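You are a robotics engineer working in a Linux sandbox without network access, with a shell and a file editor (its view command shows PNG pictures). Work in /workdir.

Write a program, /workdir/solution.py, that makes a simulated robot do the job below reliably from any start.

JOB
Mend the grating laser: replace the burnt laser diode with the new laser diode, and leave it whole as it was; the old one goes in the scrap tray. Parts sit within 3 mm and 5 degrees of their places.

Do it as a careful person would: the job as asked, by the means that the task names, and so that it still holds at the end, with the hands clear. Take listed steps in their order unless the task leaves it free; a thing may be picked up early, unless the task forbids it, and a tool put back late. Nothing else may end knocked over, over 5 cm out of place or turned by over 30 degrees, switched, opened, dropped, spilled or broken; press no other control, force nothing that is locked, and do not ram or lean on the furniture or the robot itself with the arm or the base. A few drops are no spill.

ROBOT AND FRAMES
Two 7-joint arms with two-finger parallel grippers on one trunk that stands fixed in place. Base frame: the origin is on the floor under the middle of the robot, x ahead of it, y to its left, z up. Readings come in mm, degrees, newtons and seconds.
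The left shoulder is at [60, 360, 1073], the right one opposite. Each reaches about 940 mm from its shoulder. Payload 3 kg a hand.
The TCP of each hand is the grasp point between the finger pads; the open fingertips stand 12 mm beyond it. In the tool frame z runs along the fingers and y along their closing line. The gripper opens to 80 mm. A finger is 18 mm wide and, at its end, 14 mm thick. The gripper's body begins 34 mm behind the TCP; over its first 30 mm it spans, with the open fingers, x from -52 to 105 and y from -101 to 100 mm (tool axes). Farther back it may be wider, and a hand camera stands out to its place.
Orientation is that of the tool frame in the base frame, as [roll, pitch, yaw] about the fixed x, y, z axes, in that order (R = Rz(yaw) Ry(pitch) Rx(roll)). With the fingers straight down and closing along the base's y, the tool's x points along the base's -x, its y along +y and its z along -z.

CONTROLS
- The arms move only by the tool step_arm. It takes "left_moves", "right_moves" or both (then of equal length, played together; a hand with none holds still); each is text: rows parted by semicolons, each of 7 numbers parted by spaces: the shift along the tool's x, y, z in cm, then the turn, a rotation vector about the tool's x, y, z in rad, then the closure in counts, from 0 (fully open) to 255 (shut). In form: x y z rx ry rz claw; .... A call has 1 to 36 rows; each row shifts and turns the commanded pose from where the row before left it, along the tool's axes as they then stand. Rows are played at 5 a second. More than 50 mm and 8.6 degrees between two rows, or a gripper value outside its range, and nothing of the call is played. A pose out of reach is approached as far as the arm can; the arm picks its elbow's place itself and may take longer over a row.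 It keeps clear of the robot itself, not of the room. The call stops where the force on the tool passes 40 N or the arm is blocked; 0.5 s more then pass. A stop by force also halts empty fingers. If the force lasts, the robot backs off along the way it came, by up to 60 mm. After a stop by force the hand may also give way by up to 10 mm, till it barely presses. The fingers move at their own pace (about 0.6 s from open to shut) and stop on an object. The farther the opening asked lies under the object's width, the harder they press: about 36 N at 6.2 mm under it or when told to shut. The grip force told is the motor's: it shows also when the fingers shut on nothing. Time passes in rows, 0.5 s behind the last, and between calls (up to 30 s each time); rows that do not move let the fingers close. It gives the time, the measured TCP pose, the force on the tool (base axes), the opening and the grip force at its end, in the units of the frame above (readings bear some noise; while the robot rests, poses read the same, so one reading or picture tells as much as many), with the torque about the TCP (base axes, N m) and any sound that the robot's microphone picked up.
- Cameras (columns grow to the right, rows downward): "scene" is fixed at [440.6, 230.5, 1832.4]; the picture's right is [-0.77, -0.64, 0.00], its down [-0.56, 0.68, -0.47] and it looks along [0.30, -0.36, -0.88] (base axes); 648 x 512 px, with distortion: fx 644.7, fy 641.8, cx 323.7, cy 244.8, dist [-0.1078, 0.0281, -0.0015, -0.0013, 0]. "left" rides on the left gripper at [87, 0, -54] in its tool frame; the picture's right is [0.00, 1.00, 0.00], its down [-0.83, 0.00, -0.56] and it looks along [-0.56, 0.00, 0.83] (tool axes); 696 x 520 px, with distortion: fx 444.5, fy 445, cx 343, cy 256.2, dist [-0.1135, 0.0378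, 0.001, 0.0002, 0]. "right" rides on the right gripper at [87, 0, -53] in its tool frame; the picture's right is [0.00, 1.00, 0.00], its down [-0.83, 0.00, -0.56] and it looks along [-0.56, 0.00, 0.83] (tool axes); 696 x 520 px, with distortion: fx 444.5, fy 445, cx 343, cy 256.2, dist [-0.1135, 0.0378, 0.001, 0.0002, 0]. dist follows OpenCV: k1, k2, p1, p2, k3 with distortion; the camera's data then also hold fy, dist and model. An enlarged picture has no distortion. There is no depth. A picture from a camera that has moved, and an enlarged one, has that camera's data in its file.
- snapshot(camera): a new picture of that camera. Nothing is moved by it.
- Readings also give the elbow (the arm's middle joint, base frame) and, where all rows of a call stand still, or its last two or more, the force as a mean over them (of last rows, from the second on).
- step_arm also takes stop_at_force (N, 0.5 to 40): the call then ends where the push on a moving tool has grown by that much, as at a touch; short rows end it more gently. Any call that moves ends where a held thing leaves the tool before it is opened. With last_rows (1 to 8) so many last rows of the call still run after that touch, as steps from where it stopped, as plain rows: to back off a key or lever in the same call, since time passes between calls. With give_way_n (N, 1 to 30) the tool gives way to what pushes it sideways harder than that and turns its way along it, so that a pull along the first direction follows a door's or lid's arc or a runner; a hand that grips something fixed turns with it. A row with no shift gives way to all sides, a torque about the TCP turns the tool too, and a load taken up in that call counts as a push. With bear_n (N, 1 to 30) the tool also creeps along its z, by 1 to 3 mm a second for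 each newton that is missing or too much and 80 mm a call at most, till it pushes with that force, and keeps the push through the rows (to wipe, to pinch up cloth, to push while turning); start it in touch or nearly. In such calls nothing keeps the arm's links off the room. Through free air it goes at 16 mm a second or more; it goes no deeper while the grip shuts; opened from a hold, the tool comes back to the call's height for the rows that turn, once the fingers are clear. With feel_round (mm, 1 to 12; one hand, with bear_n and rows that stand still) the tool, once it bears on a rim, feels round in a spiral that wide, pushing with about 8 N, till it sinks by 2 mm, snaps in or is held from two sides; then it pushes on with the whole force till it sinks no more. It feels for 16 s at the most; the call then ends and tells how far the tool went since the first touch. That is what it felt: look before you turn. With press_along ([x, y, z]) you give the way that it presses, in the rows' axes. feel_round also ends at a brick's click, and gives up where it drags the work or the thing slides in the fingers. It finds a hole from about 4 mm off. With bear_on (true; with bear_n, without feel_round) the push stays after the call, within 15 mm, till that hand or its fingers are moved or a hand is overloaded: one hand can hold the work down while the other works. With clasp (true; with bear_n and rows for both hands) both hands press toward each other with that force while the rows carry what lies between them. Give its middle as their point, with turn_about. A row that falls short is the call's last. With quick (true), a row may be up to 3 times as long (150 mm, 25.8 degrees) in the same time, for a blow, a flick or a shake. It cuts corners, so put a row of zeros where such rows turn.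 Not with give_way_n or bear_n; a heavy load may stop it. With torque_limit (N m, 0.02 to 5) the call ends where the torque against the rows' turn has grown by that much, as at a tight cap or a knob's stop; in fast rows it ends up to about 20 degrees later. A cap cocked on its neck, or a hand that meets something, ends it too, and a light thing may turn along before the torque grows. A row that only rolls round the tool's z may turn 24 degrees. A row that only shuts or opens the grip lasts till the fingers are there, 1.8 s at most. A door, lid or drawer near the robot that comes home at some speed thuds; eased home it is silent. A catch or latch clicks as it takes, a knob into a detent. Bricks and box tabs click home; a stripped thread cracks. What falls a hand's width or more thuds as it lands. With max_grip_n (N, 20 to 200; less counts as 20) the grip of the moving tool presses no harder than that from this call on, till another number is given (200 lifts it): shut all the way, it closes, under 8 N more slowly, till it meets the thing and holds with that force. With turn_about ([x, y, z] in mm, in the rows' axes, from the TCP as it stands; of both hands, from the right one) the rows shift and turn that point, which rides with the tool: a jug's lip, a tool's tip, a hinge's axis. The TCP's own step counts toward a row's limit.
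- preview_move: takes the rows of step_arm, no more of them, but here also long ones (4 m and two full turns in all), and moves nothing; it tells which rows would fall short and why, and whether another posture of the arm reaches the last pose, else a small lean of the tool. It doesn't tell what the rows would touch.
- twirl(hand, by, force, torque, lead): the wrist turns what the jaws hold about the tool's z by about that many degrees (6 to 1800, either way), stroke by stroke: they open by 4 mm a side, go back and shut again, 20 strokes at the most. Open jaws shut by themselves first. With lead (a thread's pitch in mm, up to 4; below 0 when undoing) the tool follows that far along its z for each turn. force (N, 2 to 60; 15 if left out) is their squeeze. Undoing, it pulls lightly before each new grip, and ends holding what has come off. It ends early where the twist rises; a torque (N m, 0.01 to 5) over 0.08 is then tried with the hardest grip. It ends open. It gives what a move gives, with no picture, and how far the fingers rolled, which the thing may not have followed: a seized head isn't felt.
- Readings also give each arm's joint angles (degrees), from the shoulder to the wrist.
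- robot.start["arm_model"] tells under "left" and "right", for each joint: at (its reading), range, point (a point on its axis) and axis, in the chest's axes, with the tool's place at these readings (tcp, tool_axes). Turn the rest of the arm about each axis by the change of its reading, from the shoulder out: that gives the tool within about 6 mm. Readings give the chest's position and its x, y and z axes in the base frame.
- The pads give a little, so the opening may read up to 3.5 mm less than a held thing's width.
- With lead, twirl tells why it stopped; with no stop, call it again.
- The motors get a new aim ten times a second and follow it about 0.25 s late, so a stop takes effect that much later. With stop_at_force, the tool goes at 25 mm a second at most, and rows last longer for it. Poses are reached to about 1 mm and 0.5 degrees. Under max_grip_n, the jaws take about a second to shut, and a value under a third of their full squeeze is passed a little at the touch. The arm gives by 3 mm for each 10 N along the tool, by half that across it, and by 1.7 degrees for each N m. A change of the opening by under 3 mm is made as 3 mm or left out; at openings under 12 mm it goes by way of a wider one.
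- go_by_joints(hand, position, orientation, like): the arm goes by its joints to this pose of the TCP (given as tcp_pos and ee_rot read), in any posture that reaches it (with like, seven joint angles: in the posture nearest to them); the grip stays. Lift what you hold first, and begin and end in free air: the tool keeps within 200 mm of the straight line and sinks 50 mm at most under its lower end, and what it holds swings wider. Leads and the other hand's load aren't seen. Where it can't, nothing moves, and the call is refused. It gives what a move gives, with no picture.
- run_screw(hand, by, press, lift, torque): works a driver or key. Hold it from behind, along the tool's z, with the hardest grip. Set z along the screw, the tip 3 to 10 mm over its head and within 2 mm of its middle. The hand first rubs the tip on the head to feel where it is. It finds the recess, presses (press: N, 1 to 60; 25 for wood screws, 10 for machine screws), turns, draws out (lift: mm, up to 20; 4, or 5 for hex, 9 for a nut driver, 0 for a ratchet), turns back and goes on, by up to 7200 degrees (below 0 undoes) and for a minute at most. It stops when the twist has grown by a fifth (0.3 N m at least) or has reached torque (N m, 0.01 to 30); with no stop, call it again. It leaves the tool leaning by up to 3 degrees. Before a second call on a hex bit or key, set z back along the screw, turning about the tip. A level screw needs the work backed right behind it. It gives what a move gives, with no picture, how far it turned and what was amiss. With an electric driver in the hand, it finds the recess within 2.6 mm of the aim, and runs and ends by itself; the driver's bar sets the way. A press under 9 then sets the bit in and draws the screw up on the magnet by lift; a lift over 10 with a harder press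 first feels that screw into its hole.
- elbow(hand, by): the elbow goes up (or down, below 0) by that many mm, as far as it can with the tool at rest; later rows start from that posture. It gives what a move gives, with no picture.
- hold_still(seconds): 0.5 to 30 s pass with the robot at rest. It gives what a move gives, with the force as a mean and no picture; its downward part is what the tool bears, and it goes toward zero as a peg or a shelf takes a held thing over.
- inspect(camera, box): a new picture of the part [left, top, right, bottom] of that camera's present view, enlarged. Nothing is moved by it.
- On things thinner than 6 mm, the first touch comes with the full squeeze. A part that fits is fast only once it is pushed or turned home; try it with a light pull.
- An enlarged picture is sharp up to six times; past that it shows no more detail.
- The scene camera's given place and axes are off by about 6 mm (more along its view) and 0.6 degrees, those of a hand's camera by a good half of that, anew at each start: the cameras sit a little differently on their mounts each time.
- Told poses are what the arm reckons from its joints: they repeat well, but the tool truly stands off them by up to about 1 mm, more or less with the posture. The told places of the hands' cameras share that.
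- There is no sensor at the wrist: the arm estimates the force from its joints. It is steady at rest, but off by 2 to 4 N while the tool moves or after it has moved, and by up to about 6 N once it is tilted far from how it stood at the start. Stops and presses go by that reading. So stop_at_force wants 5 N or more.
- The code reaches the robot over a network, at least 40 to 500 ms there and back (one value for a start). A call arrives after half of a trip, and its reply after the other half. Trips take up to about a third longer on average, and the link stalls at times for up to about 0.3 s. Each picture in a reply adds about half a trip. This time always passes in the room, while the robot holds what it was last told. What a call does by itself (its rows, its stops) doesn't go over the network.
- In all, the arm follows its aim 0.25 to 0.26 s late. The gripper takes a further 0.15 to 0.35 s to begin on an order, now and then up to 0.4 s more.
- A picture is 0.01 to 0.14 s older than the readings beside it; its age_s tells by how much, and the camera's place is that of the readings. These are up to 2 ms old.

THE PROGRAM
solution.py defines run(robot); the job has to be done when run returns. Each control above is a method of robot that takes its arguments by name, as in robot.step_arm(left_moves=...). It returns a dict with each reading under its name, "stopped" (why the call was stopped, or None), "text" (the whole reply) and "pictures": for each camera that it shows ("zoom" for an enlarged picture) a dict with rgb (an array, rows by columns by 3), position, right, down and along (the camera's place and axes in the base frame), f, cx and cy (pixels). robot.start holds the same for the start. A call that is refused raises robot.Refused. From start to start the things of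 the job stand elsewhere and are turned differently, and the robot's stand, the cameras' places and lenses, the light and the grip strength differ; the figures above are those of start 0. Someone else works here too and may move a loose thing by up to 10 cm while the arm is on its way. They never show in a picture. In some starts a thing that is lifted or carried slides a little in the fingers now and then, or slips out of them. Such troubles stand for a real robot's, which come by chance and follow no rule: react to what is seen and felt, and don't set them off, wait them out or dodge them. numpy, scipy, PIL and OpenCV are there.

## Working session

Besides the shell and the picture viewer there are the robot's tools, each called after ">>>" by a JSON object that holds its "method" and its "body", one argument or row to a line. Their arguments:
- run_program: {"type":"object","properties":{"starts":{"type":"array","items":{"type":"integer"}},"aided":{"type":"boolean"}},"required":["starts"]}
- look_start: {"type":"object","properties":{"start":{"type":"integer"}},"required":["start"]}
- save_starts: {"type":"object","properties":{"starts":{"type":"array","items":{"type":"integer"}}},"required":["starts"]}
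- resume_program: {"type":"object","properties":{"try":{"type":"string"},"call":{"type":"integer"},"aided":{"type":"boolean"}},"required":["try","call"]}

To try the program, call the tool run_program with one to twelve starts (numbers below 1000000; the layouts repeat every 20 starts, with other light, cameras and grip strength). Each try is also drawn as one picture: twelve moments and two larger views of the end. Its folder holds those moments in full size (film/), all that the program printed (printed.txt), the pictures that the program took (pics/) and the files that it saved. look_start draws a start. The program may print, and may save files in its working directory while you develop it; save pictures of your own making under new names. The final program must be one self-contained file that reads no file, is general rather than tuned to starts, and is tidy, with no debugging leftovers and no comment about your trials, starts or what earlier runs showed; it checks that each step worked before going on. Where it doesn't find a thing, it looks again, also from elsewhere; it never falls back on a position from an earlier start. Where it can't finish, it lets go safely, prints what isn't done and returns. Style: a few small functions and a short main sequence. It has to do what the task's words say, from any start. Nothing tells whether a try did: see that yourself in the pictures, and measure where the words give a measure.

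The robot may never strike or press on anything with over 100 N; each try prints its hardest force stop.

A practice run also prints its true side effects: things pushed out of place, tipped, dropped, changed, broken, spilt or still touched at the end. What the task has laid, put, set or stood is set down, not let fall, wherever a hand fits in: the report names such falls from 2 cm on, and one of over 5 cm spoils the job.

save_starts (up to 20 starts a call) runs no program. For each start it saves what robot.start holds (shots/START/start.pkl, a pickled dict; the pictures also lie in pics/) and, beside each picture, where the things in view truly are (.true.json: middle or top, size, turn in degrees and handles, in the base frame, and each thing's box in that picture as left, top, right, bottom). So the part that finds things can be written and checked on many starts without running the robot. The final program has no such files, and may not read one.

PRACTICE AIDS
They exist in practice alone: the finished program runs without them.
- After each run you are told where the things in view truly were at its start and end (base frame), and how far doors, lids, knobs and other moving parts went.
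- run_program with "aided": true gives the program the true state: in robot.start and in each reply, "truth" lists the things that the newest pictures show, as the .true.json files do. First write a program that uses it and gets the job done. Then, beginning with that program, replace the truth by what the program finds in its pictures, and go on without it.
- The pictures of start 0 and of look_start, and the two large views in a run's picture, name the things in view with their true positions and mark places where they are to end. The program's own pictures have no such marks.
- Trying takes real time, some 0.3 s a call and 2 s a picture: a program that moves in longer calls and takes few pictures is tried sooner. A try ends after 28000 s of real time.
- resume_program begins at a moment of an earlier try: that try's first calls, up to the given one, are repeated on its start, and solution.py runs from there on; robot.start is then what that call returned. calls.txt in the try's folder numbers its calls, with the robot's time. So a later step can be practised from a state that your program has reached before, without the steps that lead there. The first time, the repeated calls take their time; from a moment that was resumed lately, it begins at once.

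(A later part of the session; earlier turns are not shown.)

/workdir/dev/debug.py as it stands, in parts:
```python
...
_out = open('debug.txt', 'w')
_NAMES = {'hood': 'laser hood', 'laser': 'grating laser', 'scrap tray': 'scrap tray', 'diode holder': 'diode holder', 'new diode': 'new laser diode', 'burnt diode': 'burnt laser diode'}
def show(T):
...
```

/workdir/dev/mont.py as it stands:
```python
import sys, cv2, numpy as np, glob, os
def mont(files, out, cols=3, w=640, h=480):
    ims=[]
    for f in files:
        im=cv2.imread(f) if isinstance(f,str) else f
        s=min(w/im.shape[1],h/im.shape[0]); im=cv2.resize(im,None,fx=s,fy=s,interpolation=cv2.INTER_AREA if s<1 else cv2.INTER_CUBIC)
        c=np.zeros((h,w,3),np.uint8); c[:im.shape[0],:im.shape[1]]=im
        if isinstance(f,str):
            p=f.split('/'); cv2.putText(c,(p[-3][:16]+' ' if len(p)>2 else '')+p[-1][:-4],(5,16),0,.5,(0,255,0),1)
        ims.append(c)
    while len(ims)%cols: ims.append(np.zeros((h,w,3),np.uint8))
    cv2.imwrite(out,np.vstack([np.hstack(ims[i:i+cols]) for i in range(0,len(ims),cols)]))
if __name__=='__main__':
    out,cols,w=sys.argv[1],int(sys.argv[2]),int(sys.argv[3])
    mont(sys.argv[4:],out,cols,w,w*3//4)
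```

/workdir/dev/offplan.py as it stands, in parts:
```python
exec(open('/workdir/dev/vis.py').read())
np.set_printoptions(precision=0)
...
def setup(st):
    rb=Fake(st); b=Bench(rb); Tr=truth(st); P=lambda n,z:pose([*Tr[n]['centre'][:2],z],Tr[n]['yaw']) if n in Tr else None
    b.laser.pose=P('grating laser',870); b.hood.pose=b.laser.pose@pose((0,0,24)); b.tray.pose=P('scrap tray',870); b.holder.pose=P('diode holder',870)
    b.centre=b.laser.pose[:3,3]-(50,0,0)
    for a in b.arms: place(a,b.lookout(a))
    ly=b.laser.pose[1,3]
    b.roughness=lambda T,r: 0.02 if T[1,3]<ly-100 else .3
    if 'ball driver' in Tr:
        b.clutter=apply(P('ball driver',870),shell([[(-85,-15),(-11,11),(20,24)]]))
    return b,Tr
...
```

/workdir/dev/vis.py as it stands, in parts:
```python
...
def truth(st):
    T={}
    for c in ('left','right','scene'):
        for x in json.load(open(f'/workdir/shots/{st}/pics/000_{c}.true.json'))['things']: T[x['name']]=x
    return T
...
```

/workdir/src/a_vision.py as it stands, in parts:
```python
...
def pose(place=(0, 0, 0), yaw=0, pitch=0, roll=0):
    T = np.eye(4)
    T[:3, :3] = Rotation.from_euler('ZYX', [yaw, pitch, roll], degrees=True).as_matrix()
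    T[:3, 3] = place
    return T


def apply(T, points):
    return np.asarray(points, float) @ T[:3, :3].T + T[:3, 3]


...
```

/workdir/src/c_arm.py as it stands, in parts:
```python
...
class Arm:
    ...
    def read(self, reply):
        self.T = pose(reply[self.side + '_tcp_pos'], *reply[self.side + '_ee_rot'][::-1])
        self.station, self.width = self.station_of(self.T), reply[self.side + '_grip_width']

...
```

View /tmp/m.png

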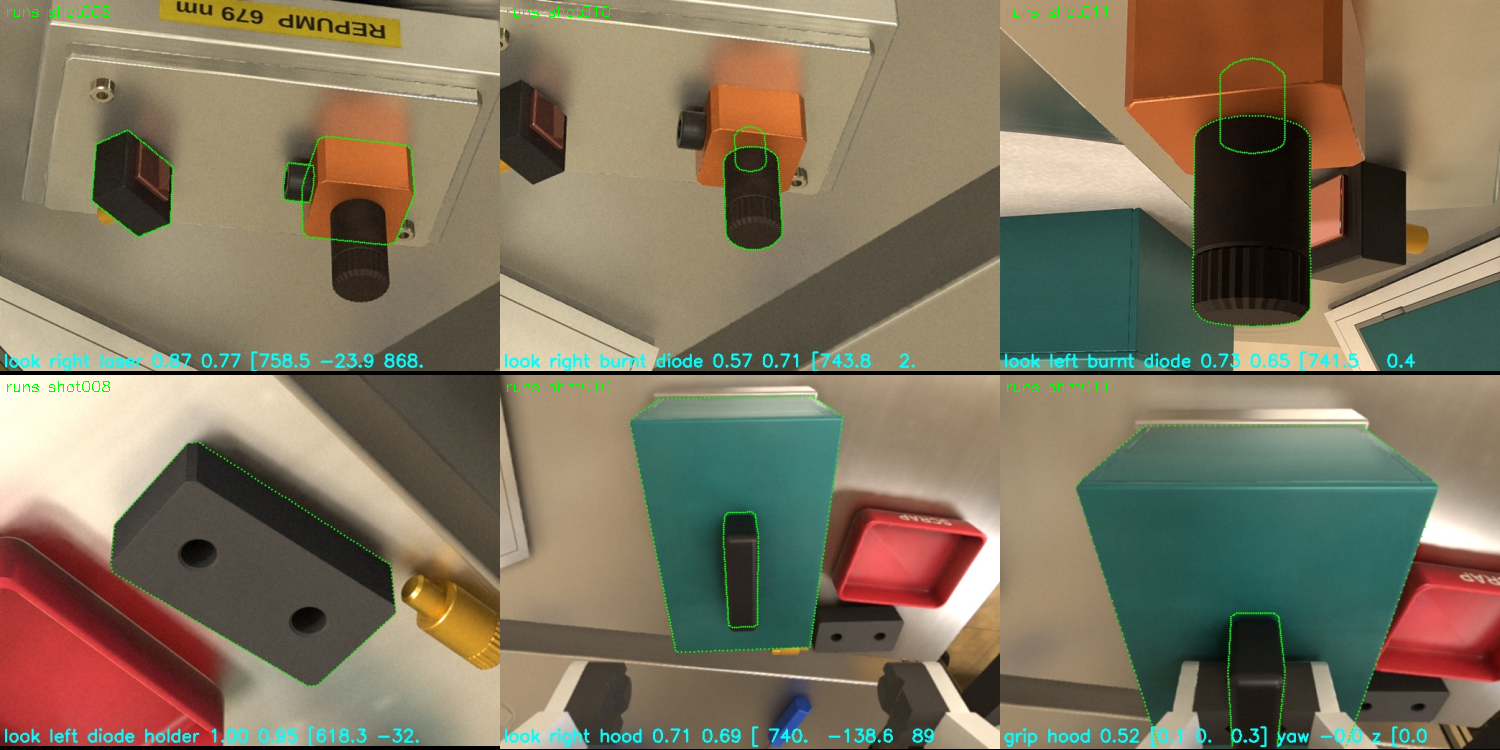

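View /workdir/runs/010_start5/film.png

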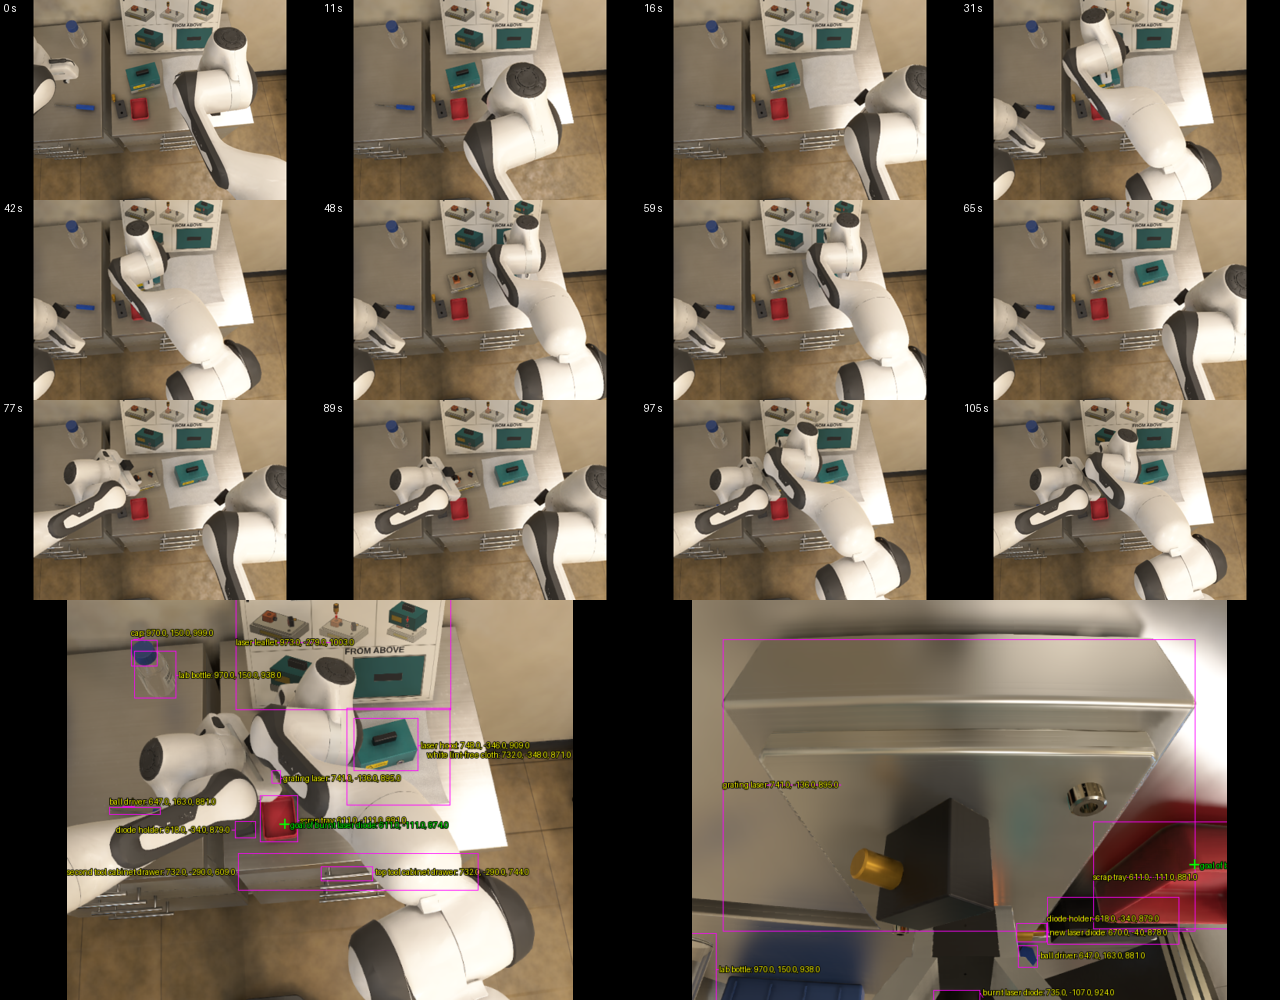

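```bash
cd /workdir; cat > /tmp/lay.py <<'E'
exec(open('/workdir/dev/vis.py').read())
ims=[]
for st in range(20):
    Tr=truth(st); im=np.full((400,400,3),255,np.uint8)
    L=Tr['grating laser']; cx,cy=L['centre'][:2]
    f=lambda p:(int(200-(p[1]-cy)*.8),int(200-(p[0]-cx)*.8))
    def box(n,hx,hy,col,off=(0,0)):
        if n not in Tr: return
        t=Tr[n]; P=apply(pose([*t['centre'][:2],0],t['yaw']),np.array([(-hx,-hy,0),(hx,-hy,0),(hx,hy,0),(-hx,hy,0)])+(*off,0))
        cv2.fillPoly(im,[np.array([f(p) for p in P])],col)
    box('white lint-free cloth',120,120,(235,235,235)); box('grating laser',66,42,(170,170,170)); box('grating laser',14,14,(0,120,255),(-30,0)); box('scrap tray',45,35,(0,0,200)); box('diode holder',19,36,(40,40,40)); box('new laser diode',8,17.5,(0,190,220)); box('ball driver',85,11,(255,0,0))
    box('laser leaflet',180,3,(0,160,0),(0,-92))
    d=Tr['new laser diode']; cv2.putText(im,f"{st} L{cx:.0f},{cy:.0f} D{d['centre'][0]:.0f},{d['centre'][1]:.0f}",(5,390),0,.7,(0,0,0),2); cv2.rectangle(im,(0,0),(399,399),(0,0,0)); ims.append(im)
mont(ims,'/tmp/m.png',5,320,320)
E
python3 /tmp/lay.py
```

```text
Traceback (most recent call last):
  File "/tmp/lay.py", line 11, in <module>
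    box('white lint-free cloth',120,120,(235,235,235)); box('grating laser',66,42,(170,170,170)); box('grating laser',14,14,(0,120,255),(-30,0)); box('scrap tray',45,35,(0,0,200)); box('diode holder',19,36,(40,40,40)); box('new laser diode',8,17.5,(0,190,220)); box('ball driver',85,11,(255,0,0))
    ~~~^^^^^^^^^^^^^^^^^^^^^^^^^^^^^^^^^^^^^^^^^^^^^^^
  File "/tmp/lay.py", line 9, in box
    t=Tr[n]; P=apply(pose([*t['centre'][:2],0],t['yaw']),np.array([(-hx,-hy,0),(hx,-hy,0),(hx,hy,0),(-hx,hy,0)])+(*off,0))
                                               ~^^^^^^^
KeyError: 'yaw'
```

View /tmp/m.png

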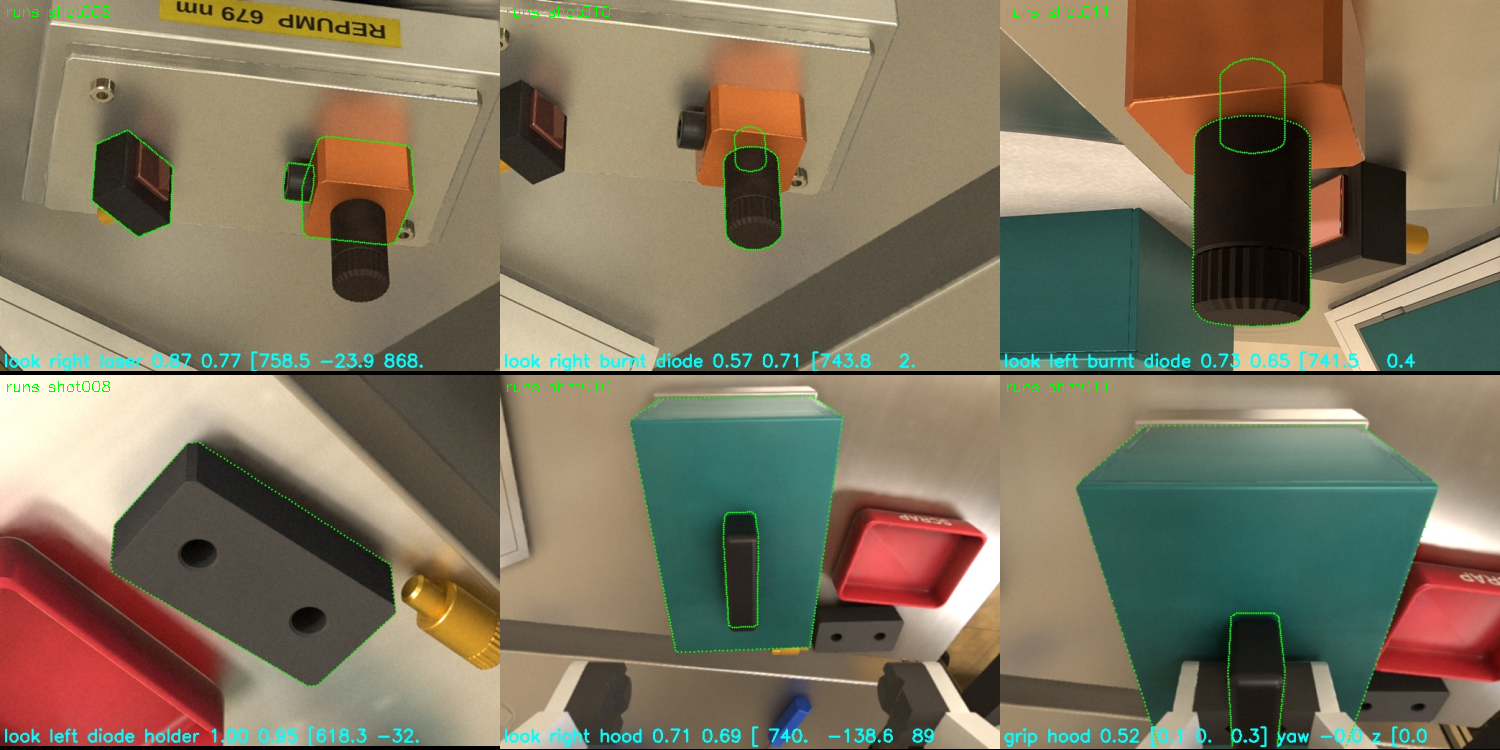

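```bash
cd /workdir; sed -i "s/t\['yaw'\]/t.get('yaw',0)/" /tmp/lay.py; python3 /tmp/lay.py
```

```text
(no output)
```

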